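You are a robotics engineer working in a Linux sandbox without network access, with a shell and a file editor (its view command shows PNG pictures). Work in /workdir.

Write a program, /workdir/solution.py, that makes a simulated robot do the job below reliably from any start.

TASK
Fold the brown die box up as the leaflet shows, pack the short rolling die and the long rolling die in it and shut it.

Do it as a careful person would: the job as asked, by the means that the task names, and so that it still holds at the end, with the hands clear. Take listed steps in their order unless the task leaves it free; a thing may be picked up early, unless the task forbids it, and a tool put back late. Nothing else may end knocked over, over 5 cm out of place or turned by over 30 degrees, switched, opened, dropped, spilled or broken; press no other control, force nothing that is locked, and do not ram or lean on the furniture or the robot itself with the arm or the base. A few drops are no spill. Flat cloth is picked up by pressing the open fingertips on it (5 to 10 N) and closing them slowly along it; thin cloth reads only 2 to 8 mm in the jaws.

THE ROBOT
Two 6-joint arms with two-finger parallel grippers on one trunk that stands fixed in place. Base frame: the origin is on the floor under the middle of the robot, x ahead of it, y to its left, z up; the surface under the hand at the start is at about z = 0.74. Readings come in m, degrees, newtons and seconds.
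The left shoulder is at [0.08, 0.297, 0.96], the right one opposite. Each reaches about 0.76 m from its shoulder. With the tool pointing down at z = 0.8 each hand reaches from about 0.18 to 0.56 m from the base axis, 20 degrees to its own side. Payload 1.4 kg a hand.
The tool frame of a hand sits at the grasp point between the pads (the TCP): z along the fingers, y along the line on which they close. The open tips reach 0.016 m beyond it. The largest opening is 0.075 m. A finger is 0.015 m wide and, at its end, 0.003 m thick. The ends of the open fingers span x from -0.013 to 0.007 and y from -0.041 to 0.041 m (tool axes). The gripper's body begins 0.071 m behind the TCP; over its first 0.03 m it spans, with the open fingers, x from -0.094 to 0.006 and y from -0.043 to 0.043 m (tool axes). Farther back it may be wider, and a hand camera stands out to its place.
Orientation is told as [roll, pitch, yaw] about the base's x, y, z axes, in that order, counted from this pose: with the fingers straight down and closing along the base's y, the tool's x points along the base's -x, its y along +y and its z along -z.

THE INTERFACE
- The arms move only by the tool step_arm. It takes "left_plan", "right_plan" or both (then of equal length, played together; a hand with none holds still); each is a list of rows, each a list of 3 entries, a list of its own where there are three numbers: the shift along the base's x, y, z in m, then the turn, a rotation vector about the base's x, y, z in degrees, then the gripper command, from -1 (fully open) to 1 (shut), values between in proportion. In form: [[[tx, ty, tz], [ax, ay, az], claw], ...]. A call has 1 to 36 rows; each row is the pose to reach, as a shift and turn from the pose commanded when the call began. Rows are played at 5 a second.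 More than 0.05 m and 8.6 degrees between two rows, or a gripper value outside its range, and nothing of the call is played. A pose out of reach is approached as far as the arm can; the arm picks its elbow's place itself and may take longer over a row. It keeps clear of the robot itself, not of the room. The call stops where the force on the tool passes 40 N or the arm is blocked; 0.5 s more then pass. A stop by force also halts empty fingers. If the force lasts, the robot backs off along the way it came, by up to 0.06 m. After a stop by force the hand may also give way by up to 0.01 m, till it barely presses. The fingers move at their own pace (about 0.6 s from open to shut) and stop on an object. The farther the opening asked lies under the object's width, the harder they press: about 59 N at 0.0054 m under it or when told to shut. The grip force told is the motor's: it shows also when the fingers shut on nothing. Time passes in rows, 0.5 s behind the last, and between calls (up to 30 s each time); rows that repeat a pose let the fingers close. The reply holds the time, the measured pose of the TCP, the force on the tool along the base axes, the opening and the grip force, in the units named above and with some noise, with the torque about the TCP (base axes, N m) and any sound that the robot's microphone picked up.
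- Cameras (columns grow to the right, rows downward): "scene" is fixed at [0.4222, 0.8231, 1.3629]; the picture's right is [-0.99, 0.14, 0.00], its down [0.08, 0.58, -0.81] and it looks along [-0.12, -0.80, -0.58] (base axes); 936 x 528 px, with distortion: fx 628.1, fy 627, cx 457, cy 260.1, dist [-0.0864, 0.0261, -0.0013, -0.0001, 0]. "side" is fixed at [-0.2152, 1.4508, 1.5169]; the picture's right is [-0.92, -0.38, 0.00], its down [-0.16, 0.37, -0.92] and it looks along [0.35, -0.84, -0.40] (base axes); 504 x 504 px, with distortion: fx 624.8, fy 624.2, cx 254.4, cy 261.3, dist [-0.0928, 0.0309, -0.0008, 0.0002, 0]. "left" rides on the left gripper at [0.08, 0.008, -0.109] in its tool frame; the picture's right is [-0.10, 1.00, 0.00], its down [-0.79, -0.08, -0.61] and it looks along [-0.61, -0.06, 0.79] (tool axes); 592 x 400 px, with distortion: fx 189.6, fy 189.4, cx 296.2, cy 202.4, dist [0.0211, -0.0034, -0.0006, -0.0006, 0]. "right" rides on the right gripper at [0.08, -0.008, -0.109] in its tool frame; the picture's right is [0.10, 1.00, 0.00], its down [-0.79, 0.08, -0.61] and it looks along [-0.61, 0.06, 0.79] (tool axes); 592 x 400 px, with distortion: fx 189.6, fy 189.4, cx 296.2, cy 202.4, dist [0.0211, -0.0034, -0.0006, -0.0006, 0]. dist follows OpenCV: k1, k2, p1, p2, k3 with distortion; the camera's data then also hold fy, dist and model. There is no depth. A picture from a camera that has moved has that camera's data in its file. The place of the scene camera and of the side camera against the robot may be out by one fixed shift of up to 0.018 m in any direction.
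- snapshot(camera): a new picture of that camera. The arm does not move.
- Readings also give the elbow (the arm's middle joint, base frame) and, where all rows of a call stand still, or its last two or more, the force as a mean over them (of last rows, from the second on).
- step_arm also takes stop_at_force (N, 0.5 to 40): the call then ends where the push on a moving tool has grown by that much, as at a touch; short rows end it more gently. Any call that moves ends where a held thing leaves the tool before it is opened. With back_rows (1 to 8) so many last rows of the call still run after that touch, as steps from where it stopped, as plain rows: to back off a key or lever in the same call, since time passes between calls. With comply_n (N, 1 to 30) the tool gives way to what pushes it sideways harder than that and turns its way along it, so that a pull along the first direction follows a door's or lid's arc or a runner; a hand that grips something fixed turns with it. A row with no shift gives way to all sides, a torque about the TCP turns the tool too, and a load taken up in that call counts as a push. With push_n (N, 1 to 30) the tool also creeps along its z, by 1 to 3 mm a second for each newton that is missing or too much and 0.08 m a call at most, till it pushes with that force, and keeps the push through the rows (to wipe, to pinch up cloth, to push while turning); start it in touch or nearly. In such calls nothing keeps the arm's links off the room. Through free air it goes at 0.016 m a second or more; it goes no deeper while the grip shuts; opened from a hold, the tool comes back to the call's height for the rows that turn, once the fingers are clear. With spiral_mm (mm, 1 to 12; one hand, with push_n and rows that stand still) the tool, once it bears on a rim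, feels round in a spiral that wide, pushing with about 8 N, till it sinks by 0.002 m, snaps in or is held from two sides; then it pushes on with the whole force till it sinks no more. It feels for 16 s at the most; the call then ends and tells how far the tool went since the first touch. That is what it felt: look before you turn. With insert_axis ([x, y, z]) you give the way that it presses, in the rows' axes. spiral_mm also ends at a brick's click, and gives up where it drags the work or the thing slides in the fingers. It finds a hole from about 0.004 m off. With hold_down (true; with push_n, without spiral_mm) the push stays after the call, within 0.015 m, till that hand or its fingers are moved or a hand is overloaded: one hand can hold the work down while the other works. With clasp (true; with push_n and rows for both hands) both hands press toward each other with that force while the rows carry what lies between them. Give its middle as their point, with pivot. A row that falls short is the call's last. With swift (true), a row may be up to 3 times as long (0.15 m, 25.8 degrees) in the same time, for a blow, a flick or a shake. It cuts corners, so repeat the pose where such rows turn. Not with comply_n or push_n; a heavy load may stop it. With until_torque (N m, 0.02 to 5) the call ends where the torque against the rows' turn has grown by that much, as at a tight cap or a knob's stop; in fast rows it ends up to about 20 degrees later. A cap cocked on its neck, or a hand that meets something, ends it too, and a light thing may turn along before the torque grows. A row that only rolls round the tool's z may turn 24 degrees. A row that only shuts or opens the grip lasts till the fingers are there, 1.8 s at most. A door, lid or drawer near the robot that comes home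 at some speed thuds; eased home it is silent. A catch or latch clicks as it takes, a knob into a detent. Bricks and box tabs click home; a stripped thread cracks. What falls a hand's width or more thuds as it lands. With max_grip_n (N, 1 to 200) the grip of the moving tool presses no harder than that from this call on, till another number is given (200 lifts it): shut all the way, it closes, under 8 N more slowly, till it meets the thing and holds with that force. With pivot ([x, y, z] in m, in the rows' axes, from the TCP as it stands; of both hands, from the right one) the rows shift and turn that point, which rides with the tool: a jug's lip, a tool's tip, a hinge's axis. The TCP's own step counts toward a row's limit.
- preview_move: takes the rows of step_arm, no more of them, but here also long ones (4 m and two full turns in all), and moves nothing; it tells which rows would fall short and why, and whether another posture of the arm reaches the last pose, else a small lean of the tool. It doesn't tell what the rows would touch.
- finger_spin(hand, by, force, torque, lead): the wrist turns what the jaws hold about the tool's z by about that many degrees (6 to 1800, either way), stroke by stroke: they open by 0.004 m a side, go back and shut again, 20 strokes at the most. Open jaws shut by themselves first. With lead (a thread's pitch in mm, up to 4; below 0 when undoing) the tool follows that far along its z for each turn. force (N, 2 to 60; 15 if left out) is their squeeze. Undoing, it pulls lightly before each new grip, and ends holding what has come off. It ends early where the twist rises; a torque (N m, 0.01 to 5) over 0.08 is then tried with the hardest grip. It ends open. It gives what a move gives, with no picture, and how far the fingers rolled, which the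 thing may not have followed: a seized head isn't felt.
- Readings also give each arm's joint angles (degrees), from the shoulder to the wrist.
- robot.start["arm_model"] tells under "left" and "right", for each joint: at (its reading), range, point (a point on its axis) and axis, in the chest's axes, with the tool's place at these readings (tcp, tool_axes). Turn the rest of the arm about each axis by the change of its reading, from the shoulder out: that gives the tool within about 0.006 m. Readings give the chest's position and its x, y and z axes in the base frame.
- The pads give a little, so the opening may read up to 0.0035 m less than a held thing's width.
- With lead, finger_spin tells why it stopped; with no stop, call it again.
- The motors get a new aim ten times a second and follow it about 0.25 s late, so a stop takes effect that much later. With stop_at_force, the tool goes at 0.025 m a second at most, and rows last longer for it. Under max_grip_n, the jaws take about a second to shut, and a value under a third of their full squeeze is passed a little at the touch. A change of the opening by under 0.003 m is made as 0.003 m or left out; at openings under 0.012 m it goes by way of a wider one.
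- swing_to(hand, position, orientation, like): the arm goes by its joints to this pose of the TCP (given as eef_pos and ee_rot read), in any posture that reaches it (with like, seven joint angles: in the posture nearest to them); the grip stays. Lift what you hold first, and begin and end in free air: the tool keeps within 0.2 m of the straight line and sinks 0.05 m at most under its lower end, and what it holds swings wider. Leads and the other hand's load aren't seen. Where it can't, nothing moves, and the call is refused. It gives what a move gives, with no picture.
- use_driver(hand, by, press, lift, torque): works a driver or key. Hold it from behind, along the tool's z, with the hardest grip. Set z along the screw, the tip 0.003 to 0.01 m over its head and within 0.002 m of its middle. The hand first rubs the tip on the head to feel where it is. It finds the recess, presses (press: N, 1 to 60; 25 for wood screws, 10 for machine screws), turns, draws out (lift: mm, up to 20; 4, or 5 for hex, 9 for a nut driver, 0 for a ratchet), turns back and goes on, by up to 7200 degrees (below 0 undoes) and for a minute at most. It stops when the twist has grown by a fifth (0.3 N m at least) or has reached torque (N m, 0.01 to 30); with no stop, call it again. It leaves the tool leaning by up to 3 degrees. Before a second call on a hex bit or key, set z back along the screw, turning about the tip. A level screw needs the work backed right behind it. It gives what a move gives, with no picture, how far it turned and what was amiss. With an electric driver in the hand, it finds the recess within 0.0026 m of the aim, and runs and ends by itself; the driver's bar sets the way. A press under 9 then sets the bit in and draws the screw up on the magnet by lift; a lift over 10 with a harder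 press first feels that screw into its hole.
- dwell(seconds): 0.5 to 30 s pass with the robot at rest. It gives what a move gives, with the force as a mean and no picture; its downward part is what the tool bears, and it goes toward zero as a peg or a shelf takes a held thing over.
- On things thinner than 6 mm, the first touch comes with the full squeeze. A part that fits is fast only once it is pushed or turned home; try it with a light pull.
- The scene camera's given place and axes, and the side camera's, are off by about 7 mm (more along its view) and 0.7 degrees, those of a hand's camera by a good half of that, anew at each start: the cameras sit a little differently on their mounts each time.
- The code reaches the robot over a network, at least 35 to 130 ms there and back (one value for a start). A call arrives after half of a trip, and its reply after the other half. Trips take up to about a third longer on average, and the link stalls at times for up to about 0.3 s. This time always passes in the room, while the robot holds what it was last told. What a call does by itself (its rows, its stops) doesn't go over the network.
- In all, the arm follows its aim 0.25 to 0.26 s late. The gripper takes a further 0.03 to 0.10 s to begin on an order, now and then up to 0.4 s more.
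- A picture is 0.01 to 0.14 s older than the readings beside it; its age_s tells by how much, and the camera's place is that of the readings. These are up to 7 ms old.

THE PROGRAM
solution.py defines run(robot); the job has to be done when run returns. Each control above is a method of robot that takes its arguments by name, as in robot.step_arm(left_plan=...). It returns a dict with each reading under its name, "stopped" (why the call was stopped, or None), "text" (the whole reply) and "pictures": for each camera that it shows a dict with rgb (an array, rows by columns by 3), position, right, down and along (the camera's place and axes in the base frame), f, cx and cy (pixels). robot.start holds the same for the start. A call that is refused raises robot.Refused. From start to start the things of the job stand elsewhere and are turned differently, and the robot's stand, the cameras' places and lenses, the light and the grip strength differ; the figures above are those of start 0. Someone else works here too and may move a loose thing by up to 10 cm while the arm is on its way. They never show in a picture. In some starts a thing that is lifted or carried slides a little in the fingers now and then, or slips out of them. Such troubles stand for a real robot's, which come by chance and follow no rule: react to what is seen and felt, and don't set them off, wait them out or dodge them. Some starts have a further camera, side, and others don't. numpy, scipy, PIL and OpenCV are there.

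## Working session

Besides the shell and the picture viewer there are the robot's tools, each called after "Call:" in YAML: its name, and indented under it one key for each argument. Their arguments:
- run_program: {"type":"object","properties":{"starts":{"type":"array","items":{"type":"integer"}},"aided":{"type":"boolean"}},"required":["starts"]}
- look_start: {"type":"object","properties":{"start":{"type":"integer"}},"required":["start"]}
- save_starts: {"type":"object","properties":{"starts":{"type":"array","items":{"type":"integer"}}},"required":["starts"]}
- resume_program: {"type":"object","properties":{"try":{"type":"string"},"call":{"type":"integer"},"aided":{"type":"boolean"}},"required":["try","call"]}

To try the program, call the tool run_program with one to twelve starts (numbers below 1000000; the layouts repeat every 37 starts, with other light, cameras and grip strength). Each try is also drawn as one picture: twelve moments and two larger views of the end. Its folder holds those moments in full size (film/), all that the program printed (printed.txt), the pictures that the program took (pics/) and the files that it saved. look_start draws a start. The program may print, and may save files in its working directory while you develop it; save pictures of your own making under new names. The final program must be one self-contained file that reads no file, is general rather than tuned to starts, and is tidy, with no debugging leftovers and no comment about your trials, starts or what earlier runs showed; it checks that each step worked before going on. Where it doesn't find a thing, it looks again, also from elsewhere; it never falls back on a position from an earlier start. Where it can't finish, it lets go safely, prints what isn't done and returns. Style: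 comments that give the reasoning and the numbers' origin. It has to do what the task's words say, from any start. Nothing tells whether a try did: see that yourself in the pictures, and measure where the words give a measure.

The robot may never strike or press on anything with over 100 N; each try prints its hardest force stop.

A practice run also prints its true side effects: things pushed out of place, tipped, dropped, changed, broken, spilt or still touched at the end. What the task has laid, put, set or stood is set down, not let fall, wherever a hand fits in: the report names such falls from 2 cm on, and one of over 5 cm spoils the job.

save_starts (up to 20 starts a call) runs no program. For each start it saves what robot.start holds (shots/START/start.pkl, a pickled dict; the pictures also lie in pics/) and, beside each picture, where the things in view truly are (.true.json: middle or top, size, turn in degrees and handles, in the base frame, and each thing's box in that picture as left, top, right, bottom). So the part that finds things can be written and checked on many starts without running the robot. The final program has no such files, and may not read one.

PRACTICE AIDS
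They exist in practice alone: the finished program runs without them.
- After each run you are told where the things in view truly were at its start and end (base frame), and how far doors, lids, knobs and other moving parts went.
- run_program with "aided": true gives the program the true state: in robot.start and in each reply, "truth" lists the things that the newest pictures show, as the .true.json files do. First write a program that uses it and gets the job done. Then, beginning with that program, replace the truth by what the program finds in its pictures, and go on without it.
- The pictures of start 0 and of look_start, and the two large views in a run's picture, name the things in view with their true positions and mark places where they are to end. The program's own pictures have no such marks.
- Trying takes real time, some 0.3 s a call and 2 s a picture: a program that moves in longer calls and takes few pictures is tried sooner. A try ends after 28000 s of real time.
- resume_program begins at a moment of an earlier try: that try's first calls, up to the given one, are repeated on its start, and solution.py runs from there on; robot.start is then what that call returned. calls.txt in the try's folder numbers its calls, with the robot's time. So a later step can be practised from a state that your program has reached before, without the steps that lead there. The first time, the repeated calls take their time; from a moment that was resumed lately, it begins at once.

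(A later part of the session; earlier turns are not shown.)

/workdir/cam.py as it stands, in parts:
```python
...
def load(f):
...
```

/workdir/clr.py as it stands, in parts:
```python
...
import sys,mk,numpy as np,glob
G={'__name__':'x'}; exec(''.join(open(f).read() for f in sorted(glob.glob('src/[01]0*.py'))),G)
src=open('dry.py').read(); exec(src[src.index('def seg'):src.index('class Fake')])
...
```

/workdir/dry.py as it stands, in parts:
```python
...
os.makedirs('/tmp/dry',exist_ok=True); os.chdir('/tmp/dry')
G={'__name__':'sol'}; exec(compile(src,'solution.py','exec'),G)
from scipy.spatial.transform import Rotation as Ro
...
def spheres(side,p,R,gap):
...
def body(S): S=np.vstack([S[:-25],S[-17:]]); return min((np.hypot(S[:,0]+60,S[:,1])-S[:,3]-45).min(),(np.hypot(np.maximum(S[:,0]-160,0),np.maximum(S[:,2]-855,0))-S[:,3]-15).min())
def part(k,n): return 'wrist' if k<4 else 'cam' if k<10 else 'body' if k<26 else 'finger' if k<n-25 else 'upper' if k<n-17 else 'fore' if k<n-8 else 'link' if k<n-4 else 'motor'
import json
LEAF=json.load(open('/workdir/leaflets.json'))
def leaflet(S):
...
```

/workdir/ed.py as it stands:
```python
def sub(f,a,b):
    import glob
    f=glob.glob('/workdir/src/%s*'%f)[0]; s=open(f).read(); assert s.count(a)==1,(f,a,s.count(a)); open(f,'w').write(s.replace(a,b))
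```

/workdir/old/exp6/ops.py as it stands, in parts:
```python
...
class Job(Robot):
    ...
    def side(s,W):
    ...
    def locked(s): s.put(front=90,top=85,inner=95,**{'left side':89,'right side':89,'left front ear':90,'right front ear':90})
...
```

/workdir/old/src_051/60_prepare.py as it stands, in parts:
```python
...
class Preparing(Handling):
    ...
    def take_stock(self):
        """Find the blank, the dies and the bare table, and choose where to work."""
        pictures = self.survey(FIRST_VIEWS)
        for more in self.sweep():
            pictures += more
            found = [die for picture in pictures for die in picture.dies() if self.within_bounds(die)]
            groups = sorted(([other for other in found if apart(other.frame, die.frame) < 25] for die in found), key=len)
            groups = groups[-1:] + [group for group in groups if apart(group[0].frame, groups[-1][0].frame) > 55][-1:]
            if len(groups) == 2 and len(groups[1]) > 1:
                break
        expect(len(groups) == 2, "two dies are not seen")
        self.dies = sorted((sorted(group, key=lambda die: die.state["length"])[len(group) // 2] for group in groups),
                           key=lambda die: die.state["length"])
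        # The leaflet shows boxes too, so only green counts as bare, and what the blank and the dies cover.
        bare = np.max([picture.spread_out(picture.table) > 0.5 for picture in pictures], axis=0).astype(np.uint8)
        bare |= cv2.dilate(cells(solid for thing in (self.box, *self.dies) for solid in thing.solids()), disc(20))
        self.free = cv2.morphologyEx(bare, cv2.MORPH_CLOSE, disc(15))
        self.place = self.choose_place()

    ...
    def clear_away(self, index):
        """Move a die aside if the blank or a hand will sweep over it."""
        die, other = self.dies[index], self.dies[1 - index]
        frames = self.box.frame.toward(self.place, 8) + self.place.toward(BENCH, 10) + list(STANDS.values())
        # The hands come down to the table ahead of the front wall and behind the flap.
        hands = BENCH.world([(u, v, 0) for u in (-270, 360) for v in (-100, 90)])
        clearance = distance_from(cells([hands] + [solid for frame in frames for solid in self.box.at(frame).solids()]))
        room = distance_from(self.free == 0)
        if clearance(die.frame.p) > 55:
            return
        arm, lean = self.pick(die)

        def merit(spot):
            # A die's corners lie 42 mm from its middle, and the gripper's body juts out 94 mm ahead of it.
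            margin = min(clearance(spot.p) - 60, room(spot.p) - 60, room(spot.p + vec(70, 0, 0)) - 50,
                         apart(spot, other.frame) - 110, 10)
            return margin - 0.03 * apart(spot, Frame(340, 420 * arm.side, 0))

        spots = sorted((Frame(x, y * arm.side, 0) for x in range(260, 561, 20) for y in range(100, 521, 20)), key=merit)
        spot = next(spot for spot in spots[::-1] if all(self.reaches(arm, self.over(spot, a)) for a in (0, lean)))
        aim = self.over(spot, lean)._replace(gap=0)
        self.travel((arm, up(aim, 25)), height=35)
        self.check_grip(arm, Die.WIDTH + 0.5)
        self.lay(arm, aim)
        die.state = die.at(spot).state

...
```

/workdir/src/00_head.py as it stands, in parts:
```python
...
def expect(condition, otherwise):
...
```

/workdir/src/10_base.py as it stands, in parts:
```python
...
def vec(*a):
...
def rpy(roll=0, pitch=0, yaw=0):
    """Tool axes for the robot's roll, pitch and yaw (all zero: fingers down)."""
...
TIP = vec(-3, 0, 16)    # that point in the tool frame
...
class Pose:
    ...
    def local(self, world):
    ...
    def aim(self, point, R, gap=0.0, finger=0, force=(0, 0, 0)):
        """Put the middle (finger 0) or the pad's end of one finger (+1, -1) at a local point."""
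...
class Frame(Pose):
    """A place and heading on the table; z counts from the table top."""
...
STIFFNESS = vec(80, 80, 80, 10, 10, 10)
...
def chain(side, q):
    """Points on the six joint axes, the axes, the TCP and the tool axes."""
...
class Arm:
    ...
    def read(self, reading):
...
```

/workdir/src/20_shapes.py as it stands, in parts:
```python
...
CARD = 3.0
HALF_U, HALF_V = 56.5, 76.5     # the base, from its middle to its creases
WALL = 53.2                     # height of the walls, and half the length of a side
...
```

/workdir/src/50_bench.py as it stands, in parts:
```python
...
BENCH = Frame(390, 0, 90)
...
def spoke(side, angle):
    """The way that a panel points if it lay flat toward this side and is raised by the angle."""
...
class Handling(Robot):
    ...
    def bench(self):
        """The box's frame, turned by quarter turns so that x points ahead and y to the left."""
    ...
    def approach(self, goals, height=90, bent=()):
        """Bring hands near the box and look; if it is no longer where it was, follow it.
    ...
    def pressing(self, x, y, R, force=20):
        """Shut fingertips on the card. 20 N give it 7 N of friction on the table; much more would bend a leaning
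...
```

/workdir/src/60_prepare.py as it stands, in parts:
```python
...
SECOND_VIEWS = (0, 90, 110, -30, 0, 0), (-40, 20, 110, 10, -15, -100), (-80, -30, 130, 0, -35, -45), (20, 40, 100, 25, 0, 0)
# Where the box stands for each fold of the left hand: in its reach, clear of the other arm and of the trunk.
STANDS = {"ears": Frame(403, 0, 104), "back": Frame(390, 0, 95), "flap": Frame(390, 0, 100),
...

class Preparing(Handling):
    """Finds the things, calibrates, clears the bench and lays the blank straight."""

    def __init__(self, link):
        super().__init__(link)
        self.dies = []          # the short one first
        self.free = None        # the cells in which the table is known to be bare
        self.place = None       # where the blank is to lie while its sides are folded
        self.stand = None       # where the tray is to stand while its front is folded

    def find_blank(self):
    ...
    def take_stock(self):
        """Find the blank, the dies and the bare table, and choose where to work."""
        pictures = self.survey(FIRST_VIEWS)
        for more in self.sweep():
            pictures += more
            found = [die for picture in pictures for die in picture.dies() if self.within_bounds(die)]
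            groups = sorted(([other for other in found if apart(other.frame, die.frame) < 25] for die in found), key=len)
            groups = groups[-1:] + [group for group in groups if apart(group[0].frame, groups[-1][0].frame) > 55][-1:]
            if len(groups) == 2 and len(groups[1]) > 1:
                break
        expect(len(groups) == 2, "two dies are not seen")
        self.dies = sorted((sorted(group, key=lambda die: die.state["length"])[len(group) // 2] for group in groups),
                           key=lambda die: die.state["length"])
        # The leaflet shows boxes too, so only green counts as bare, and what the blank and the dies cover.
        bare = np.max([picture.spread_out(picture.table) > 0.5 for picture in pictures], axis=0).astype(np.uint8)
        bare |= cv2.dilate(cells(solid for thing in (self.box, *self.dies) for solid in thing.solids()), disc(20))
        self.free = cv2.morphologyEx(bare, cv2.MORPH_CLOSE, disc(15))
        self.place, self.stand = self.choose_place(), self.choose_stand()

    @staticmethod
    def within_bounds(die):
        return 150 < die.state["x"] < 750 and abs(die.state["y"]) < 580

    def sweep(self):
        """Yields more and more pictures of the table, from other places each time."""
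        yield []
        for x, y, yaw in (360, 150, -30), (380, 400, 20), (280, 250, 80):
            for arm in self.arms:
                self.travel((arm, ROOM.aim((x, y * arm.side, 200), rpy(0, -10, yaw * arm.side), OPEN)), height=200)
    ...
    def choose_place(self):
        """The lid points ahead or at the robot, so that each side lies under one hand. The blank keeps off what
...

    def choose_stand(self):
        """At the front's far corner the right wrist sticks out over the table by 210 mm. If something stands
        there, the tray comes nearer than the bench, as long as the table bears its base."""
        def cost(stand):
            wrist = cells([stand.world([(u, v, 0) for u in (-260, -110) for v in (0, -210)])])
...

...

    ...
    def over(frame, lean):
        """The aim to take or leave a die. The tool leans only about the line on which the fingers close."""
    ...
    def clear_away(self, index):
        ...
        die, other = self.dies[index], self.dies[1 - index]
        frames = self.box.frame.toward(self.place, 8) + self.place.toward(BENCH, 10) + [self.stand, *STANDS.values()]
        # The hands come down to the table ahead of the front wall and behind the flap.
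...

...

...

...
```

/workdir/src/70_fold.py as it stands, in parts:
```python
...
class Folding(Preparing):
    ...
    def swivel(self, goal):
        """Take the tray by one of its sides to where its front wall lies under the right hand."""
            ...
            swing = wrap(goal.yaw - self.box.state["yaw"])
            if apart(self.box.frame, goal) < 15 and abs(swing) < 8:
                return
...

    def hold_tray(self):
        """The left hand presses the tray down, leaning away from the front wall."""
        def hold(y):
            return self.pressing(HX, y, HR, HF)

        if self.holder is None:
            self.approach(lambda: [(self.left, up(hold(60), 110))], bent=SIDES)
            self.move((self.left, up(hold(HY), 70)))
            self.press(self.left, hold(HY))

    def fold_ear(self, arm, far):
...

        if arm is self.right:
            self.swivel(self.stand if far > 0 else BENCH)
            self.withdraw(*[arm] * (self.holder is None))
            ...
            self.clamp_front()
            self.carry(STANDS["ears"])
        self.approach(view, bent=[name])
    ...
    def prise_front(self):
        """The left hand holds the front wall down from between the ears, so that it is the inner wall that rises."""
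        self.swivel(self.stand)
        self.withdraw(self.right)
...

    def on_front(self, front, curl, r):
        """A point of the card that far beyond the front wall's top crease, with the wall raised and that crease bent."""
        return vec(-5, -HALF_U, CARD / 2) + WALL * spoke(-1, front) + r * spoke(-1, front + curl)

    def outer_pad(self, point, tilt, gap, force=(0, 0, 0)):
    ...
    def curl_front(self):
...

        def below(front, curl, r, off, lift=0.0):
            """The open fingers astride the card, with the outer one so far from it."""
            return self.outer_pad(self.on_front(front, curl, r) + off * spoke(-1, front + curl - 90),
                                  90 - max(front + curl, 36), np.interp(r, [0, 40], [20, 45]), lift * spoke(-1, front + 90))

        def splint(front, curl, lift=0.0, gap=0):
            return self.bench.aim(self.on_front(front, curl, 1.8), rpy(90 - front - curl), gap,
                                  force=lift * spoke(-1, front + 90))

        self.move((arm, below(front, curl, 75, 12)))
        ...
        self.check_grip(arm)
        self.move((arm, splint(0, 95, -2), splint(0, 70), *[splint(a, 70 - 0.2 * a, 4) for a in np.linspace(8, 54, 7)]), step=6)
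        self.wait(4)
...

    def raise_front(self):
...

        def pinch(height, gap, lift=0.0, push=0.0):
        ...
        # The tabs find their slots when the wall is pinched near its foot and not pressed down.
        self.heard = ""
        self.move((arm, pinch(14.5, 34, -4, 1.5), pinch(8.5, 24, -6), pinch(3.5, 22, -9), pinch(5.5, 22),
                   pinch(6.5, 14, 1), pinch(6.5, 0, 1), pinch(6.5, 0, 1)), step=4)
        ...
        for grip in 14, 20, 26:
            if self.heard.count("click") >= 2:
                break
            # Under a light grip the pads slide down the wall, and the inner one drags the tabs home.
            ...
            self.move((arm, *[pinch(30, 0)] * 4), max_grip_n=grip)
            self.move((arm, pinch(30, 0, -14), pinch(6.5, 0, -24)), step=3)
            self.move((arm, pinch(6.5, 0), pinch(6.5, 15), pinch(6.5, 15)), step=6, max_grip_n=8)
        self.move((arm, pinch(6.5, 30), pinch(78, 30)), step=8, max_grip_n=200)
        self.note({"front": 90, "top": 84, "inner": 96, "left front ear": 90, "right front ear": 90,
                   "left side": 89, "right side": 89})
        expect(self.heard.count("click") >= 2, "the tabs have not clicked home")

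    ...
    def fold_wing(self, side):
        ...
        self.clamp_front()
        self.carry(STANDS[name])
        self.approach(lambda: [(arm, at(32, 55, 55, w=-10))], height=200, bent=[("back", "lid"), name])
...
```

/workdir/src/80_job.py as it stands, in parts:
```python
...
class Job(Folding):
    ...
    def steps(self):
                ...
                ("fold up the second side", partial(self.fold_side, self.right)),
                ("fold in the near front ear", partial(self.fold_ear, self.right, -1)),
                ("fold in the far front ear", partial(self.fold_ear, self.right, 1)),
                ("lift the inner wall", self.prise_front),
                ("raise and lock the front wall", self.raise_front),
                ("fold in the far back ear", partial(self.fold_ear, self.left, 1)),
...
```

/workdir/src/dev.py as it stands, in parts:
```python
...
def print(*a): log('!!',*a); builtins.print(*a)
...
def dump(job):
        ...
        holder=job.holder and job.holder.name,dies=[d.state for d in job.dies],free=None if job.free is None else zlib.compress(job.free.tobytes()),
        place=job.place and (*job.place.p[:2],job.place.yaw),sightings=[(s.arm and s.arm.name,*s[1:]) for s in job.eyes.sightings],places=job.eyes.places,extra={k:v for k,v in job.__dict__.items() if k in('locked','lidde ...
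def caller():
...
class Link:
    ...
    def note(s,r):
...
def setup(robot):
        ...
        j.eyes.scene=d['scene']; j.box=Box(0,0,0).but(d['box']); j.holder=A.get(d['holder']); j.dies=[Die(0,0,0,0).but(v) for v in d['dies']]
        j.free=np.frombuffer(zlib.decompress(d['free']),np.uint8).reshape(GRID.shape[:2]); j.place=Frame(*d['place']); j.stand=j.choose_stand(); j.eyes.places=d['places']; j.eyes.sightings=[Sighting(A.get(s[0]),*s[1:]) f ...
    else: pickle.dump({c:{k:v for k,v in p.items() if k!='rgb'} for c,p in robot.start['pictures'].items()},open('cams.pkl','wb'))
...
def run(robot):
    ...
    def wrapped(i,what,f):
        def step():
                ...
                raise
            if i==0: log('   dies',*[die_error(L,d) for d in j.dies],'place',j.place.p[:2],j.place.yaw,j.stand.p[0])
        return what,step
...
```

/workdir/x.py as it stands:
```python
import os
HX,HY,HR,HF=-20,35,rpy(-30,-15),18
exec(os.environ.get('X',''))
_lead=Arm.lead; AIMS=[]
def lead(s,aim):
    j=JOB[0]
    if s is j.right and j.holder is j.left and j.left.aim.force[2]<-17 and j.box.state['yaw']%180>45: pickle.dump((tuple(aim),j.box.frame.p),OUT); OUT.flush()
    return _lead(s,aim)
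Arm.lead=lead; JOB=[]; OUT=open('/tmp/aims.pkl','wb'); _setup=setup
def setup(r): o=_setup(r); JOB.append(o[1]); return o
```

```bash
cd /workdir && cat > e.py <<'E'
from ed import sub
s=open('src/60_prepare.py').read()
a,b=s.index('    def choose_stand('),s.index('    @staticmethod\n    def over(')
s=s[:a]+s[b:]
s=s.replace('''        self.stand = None       # where the tray is to stand while its front is folded
''','').replace('self.place, self.stand = self.choose_place(), self.choose_stand()','self.place = self.choose_place()').replace('[self.stand, *STANDS.values()]','list(STANDS.values())')
a,b=s.index('# Where the box stands for each'),s.index('\n\nclass Preparing')
s=s[:a]+'''# Where the box stands for each fold: in the hand's reach, clear of the other arm, the trunk and the leaflet.
STANDS = {"right front ear": Frame(380, 20, 72), "left front ear": BENCH,
          "right back ear": Frame(403, 0, 104), "left back ear": Frame(403, 0, 104), "back": Frame(390, 0, 95),
          "left wing": Frame(455, 0, 102), "right wing": Frame(410, 10, 138), "flap": Frame(390, 0, 100)}
'''+s[b:]
open('src/60_prepare.py','w').write(s)
s=open('src/70_fold.py').read()
s=s.replace('self.swivel(self.stand if far > 0 else BENCH)','self.swivel(STANDS[name])').replace('self.swivel(self.stand)','self.swivel(BENCH)').replace('STANDS["ears"]','STANDS[name]').replace('goal) < 15 and','goal) < 20 and')
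s=s.replace('vec(-5, -HALF_U, CARD / 2) + WALL','vec(X0, -HALF_U, CARD / 2) + WALL')
open('src/70_fold.py','w').write(s)
sub('80','''                ("fold in the near front ear", partial(self.fold_ear, self.right, -1)),
                ("fold in the far front ear", partial(self.fold_ear, self.right, 1)),
''','''                ("fold in the far front ear", partial(self.fold_ear, self.right, 1)),
                ("fold in the near front ear", partial(self.fold_ear, self.right, -1)),
''')
sub('dev'," j.stand=j.choose_stand();","")
sub('dev',",j.stand.p[0])",")")
E
python3 e.py; sed -i 's/^HX,HY,HR,HF=.*/HX,HY,HR,HF,X0=-20,35,rpy(-30,-15),18,-5/; s/j.box.frame.p),OUT/(*j.box.frame.p[:2],j.box.frame.yaw)),OUT/' x.py; python3 mk.py last=10 x.py && python3 dry.py a 17 25 21 | tr '|' '\n' | grep -vE "^ [0-5] " | uniq | tr '\n' ' '; cat > t1.py <<'E'
import glob,numpy as np,pickle,itertools
G={'__name__':'x'}; exec(''.join(open(f).read() for f in sorted(glob.glob('src/[01]0*.py'))),G); globals().update({k:v for k,v in G.items() if k[:2]!='__'})
src=open('dry.py').read(); exec(src[src.index('def seg'):src.index('import json')])
f=open('/tmp/aims.pkl','rb'); A={}
try:
    while 1: a,fr=pickle.load(f); A.setdefault(tuple(np.round(fr)),[]).append(spheres(-1,a[0]-a[1]@TIP,a[1],a[2])[0])
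except EOFError: pass
from scipy.spatial import cKDTree
B={}
for k,v in A.items():
    S=np.vstack(v); S=np.unique((S/3).round()*3,axis=0); S[:,3]=np.round(S[:,3]); B[k]=[(r,cKDTree(S[S[:,3]==r,:3])) for r in np.unique(S[:,3])]
out=[]
for x,y,roll,pitch,yaw in itertools.product((-30,-15,0,15),(25,35,45),(-20,-25,-30,-35),(0,-8,-15,-22),(-20,0,20,40)):
    c=[];ok=1;g=0
    for k,T in B.items():
        b=Frame(*k).sub(0,0,-90); a=b.aim((x,y,3),rpy(roll,pitch,yaw)); L,q=spheres(1,a.p-a.R@TIP,a.R,0)
        c.append(min((t.query(L[:,:3])[0]-r-L[:,3]).min() for r,t in T)); c.append(body(L)+5)
        l=b.local(L[:,:3]); ok&=not((l[:,2]-L[:,3]<62)&(abs(l[:,0])+L[:,3]>66)).any()
        pts,ax,_,_=chain(1,q); g=max(g,abs(np.degrees(np.cross(ax,a.p-pts)@vec(0,0,-18)/1000/STIFFNESS)).max())
    if ok and g<9.6: out.append((int(min(c)),x,y,roll,pitch,yaw,round(g,1),np.round(c).astype(int).tolist()))
print(list(B))
for o in sorted(out)[::-1][:14]: print(o)
E
python3 t1.py
```

```text
17 T520 ce [380.0, 40.0] 0   7 fold_ear:30 c28 BODY   8 prise:24 c26 finger/finger@13   9 curl_front:23 c24 motor/motor@22   10 fold_ear:30 c25 finger/body@35   10 fold_ear:30 c23 finger/body@0   10 fold_ear:32 c26 finger/body@0 25 T517 ce [395.0, 40.0] 180   7 fold_ear:30 c28 BODY   8 prise:24 c26 finger/finger@13   9 curl_front:23 c24 motor/motor@22   10 fold_ear:30 c25 finger/body@35   10 fold_ear:30 c23 finger/body@0   10 fold_ear:32 c26 finger/body@0 21 T531 ce [380.0, 40.0] 0   6 fold_ear:30 L17   7 fold_ear:30 c28 BODY   8 prise:24 c26 finger/finger@13   9 curl_front:16 L-2   9 curl_front:17 L4   9 clamp:3 L16   9 curl_front:23 c24 motor/motor@22   10 fold_ear:30 c25 finger/body@35   10 fold_ear:30 c23 finger/body@0   10 fold_ear:32 c26 finger/body@0 [(np.float64(380.0), np.float64(20.0), np.float64(72.0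)), (np.float64(390.0), np.float64(0.0), np.float64(90.0))]
(40, -15, 45, -30, -8, 20, np.float64(9.3), [87, 88, 40, 70])
(40, -30, 45, -30, -15, 0, np.float64(8.9), [74, 90, 41, 60])
(33, -30, 45, -25, -8, 20, np.float64(8.2), [82, 74, 34, 58])
(32, 0, 45, -30, -8, 20, np.float64(9.1), [81, 103, 33, 85])
(32, -15, 45, -30, -15, 0, np.float64(8.9), [69, 104, 33, 75])
(32, -15, 35, -30, -8, 20, np.float64(9.6), [77, 85, 32, 70])
(32, -30, 35, -30, -15, 0, np.float64(8.8), [65, 87, 33, 60])
(29, -30, 45, -25, -15, 0, np.float64(7.7), [66, 86, 29, 59])
(28, -30, 45, -30, -8, 0, np.float64(9.4), [69, 100, 28, 71])
(26, 0, 45, -30, -15, 0, np.float64(8.9), [65, 118, 27, 90])
(25, -30, 45, -25, 0, 20, np.float64(8.8), [83, 89, 26, 72])
(25, -30, 35, -25, -8, 20, np.float64(8.4), [73, 71, 26, 58])
(24, -15, 45, -25, -8, 20, np.float64(8.1), [78, 88, 25, 73])
(24, -30, 45, -25, 0, 40, np.float64(9.2), [98, 77, 25, 70])
```

```bash
cd /workdir && cat > e.py <<'E'
from ed import sub
sub('70','vec(X0, -HALF_U','vec(-5, -HALF_U')
sub('70','''        """The left hand presses the tray down, leaning away from the front wall."""
        def hold(y):
            return self.pressing(HX, y, HR, HF)
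''','''        """The left hand presses the tray down, leaning out of the right wrist's way."""
        def hold(y):
            return self.pressing(-28, y, rpy(-30, -15), 19)
''')
s=open('src/70_fold.py').read().replace('hold(HY)','hold(33)'); open('src/70_fold.py','w').write(s)
sub('70','''            """The open fingers astride the card, with the outer one so far from it."""
            return self.outer_pad(self.on_front(front, curl, r) + off * spoke(-1, front + curl - 90),
                                  90 - max(front + curl, 36), np.interp(r, [0, 40], [20, 45]), lift * spoke(-1, front + 90))

        def splint(front, curl, lift=0.0, gap=0):
            return self.bench.aim(self.on_front(front, curl, 1.8), rpy(90 - front - curl), gap,
                                  force=lift * spoke(-1, front + 90))
''','''            """The open fingers astride the card, the outer one so far from it. They come from the robot's side."""
            point = self.on_front(front, curl, r) + off * spoke(-1, front + curl - 90) - vec(0.4 * r, 0, 0)
            return self.outer_pad(point, 90 - max(front + curl, 36), np.interp(r, [0, 40], [20, 45]), force(front, lift))

        def splint(front, curl, lift=0.0, gap=0):
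            return self.bench.aim(self.on_front(front, curl, 1.8), rpy(90 - front - curl), gap, force=force(front, lift))

        def force(front, lift):
            """A lift comes with a push toward the wall's foot, so that the tray does not tip."""
            return lift * spoke(-1, front + 90) - max(lift, 0) / 2 * spoke(-1, front)
''')
sub('70','''*[splint(a, 70 - 0.2 * a, 4) for a in np.linspace(8, 54, 7)]''','''*[splint(a, 70 - a / 4, 4) for a in np.linspace(8, 52, 7)]''')
sub('70','''        self.swivel(BENCH)
        self.approach(lambda: [(arm, outer_pad(foot + vec(0, -110, 110)''','''        def locked():
            """Each of the two tabs clicks as it goes home, and nothing else does."""
            if self.heard.count("click") < 2:
                return False
            self.note({"front": 90, "top": 84, "inner": 96, "left front ear": 90, "right front ear": 90,
                       "left side": 89, "right side": 89})
            return True

        if locked():
            return
        self.swivel(BENCH)
        self.approach(lambda: [(arm, outer_pad(foot + vec(0, -110, 110)''')
sub('70','''        self.heard = ""
''','')
sub('70','''            if self.heard.count("click") >= 2:
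                break''','''            if locked():
                break''')
sub('70','pinch(6.5, 0, -24)','pinch(6.5, 0, -21)')
sub('70','''        self.note({"front": 90, "top": 84, "inner": 96, "left front ear": 90, "right front ear": 90,
                   "left side": 89, "right side": 89})
        expect(self.heard.count("click") >= 2, "the tabs have not clicked home")''','''        expect(locked(), "the tabs have not clicked home")''')
sub('dev',"if k in('locked','lidded')","if k in('heard',)")
E
python3 e.py; python3 mk.py && python3 dry.py a 21 13 | tr '|' '\n' | uniq | tr '\n' ' '; echo; python3 dry.py 21 13 31 8 | tr '|' '\n' | uniq | tr '\n' ' '; cat sm.py
```

```text
21 T484 ce [380.0, 40.0] 0   2 travel:2 c18 BODY   2 lay:3 c19 BODY   2 lay:4 c19 BODY   2 lay:5 c19 BODY   3 straighten:21 c27 BODY   6 fold_ear:30 L17   7 fold_ear:30 c28 BODY   8 prise:24 c26 finger/finger@13   9 clamp:3 L17   !! STOP the right hand does not reach [ 385. -145.  756.] 13 T472 ce [395.0, 40.0] 180   7 fold_ear:30 c28 BODY   8 prise:24 c26 finger/finger@13   !! STOP the right hand does not reach [ 385. -145.  756.] 
21 T484 ce [380.0, 40.0] 0   2 travel:2 c18 BODY   2 lay:3 c19 BODY   2 lay:4 c19 BODY   2 lay:5 c19 BODY   3 straighten:21 c21 BODY   6 fold_ear:30 L17   7 press:1 c4 BODY   7 travel:2 c4 BODY   7 fold_ear:30 c4 BODY   7 fold_ear:32 c4 BODY   7 travel:2 c4 BODY   8 travel:2 c4 BODY   8 release:4 c9 BODY   8 prise:24 c12 body/finger@6   9 press:1 c4 BODY   9 curl_front:19 c4 BODY   9 curl_front:20 c4 BODY   9 clamp:3 c4 BODY L19   9 curl_front:22 c4 BODY   9 curl_front:26 c4 BODY   9 curl_front:28 c4 BODY   9 raise_front:24 c4 BODY   9 raise_front:41 c4 BODY   9 raise_front:43 c4 BODY   9 raise_front:46 c4 BODY   9 raise_front:51 c4 BODY   9 raise_front:52 c4 BODY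   9 raise_front:53 c4 BODY   9 raise_front:54 c4 BODY   9 raise_front:51 c4 BODY   9 raise_front:52 c4 BODY   9 raise_front:53 c4 BODY   9 raise_front:54 c4 BODY   9 raise_front:51 c4 BODY   9 raise_front:52 c4 BODY   9 raise_front:53 c4 BODY   9 raise_front:54 c4 BODY   9 raise_front:55 c4 BODY   !! STOP the right hand does not reach [ 385. -145.  756.] 13 T472 ce [395.0, 40.0] 180   7 press:1 c4 BODY   7 travel:2 c4 BODY   7 fold_ear:30 c4 BODY   7 fold_ear:32 c4 BODY   7 travel:2 c4 BODY   8 travel:2 c4 BODY   8 release:4 c9 BODY   8 prise:24 c12 body/finger@6   9 press:1 c4 BODY   9 curl_front:19 c4 BODY   9 curl_front:20 c4 BODY   9 clamp:3 c4 BODY   9 curl_front:22 c4 BODY   9 curl_front:26 c4 BODY   9 curl_front:28 c4 BODY   9 raise_front:24 c4 BODY   9 raise_front:41 c4 BODY   9 raise_front:43 c4 BODY   9 raise_front:46 c4 BODY   9 raise_front:51 c4 BODY   9 raise_front:52 c4 BODY   9 raise_front:53 c4 BODY   9 raise_front:54 c4 BODY   9 raise_front:51 c4 BODY   9 raise_front:52 c4 BODY   9 raise_front:53 c4 BODY   9 raise_front:54 c4 BODY   9 raise_front:51 c4 BODY   9 raise_front:52 c4 BODY   9 raise_front:53 c4 BODY   9 raise_front:54 c4 BODY   9 raise_front:55 c4 BODY   !! STOP the right hand does not reach [ 385. -145.  756.] 31 T480 ce [395.0, 40.0] 180   1 travel:2 c-5 BODY   1 travel:2 c-8 BODY   1 clamp:3 c-7 BODY   1 pick:25 c20 BODY   3 straighten:21 c17 BODY   7 press:1 c4 BODY   7 travel:2 c4 BODY   7 fold_ear:30 c4 BODY   7 fold_ear:32 c4 BODY   7 travel:2 c4 BODY   8 travel:2 c4 BODY   8 release:4 c9 BODY   8 prise:24 c12 body/finger@6   9 press:1 c4 BODY   9 curl_front:19 c4 BODY   9 curl_front:20 c4 BODY   9 clamp:3 c4 BODY   9 curl_front:22 c4 BODY   9 curl_front:26 c4 BODY   9 curl_front:28 c4 BODY   9 raise_front:24 c4 BODY   9 raise_front:41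 c4 BODY   9 raise_front:43 c4 BODY   9 raise_front:46 c4 BODY   9 raise_front:51 c4 BODY   9 raise_front:52 c4 BODY   9 raise_front:53 c4 BODY   9 raise_front:54 c4 BODY   9 raise_front:51 c4 BODY   9 raise_front:52 c4 BODY   9 raise_front:53 c4 BODY   9 raise_front:54 c4 BODY   9 raise_front:51 c4 BODY   9 raise_front:52 c4 BODY   9 raise_front:53 c4 BODY   9 raise_front:54 c4 BODY   9 raise_front:55 c4 BODY   !! STOP the right hand does not reach [ 385. -145.  756.] 8 T479 ce [395.0, 40.0] 0   1 travel:2 c17 BODY   1 travel:2 c14 BODY   1 clamp:3 c14 BODY   7 press:1 c4 BODY   7 travel:2 c4 BODY   7 fold_ear:30 c4 BODY   7 fold_ear:32 c4 BODY   7 travel:2 c4 BODY   8 travel:2 c4 BODY   8 release:4 c9 BODY   8 prise:24 c12 body/finger@6   9 press:1 c4 BODY   9 curl_front:19 c4 BODY   9 curl_front:20 c4 BODY   9 clamp:3 c4 BODY   9 curl_front:22 c4 BODY   9 curl_front:26 c4 BODY   9 curl_front:28 c4 BODY   9 raise_front:24 c4 BODY   9 raise_front:41 c4 BODY   9 raise_front:43 c4 BODY   9 raise_front:46 c4 BODY   9 raise_front:51 c4 BODY   9 raise_front:52 c4 BODY   9 raise_front:53 c4 BODY   9 raise_front:54 c4 BODY   9 raise_front:51 c4 BODY   9 raise_front:52 c4 BODY   9 raise_front:53 c4 BODY   9 raise_front:54 c4 BODY   9 raise_front:51 c4 BODY   9 raise_front:52 c4 BODY   9 raise_front:53 c4 BODY   9 raise_front:54 c4 BODY   9 raise_front:55 c4 BODY   !! STOP the right hand does not reach [ 385. -145.  756.] """python3 sm.py RUN : one short block per start"""
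import sys,glob,re
for d in sorted(glob.glob('/workdir/runs/%s*'%sys.argv[1])):
    try: L=open(d+'/log.txt').read().split('\n')
    except OSError: continue
    o=[]; step=0; st={}
    for l in L:
        if l[:1]=='#':
            n=int(l.split()[1])
            if n!=step and step in(7,8,10,12,14): o.append({7:'T%(T)s/%(I)s',8:'lock%(T)s',10:'B%(B)s/%(Lid)s',12:'W%(Lw)s/%(Rw)s',14:'B%(B)s/%(Lid)s/%(Fl)s'}[step]%{k:st.get(k,0) for k in 'T I B Lid Lw Rw Fl'.split()})
            step=n
        elif l[:2]=='!!': o.append('\n   [%d] %s '%(step,l[3:].split(': ',1)[-1][:90]))
        elif l[:3]=='END': o.append('\n   '+' '.join(x for x in l.split() if not re.match('(Ls|Rs|Lf|Rf|Lb|Rb|F|T|I)=',x))[:160])
        elif l[:1].isdigit():
            st.update(re.findall(r' (\w+)=(-?\d+)(?= |$)',l))
            if 'raise_front' in l and 'click' in l: o.append('c@'+l.split()[1].split(':')[1])
            m=re.search(r'(blocked|force on|passed|thud|out of reach)',l)
            if m: o.append('<%s %s %s>'%(*l.split()[:2],m[1]))
    p=open(d+'/printed.txt').read()
    print(d.split('/')[-1],*o,p[p.find('Traceback'):][-300:] if 'Traceback' in p else '')
```

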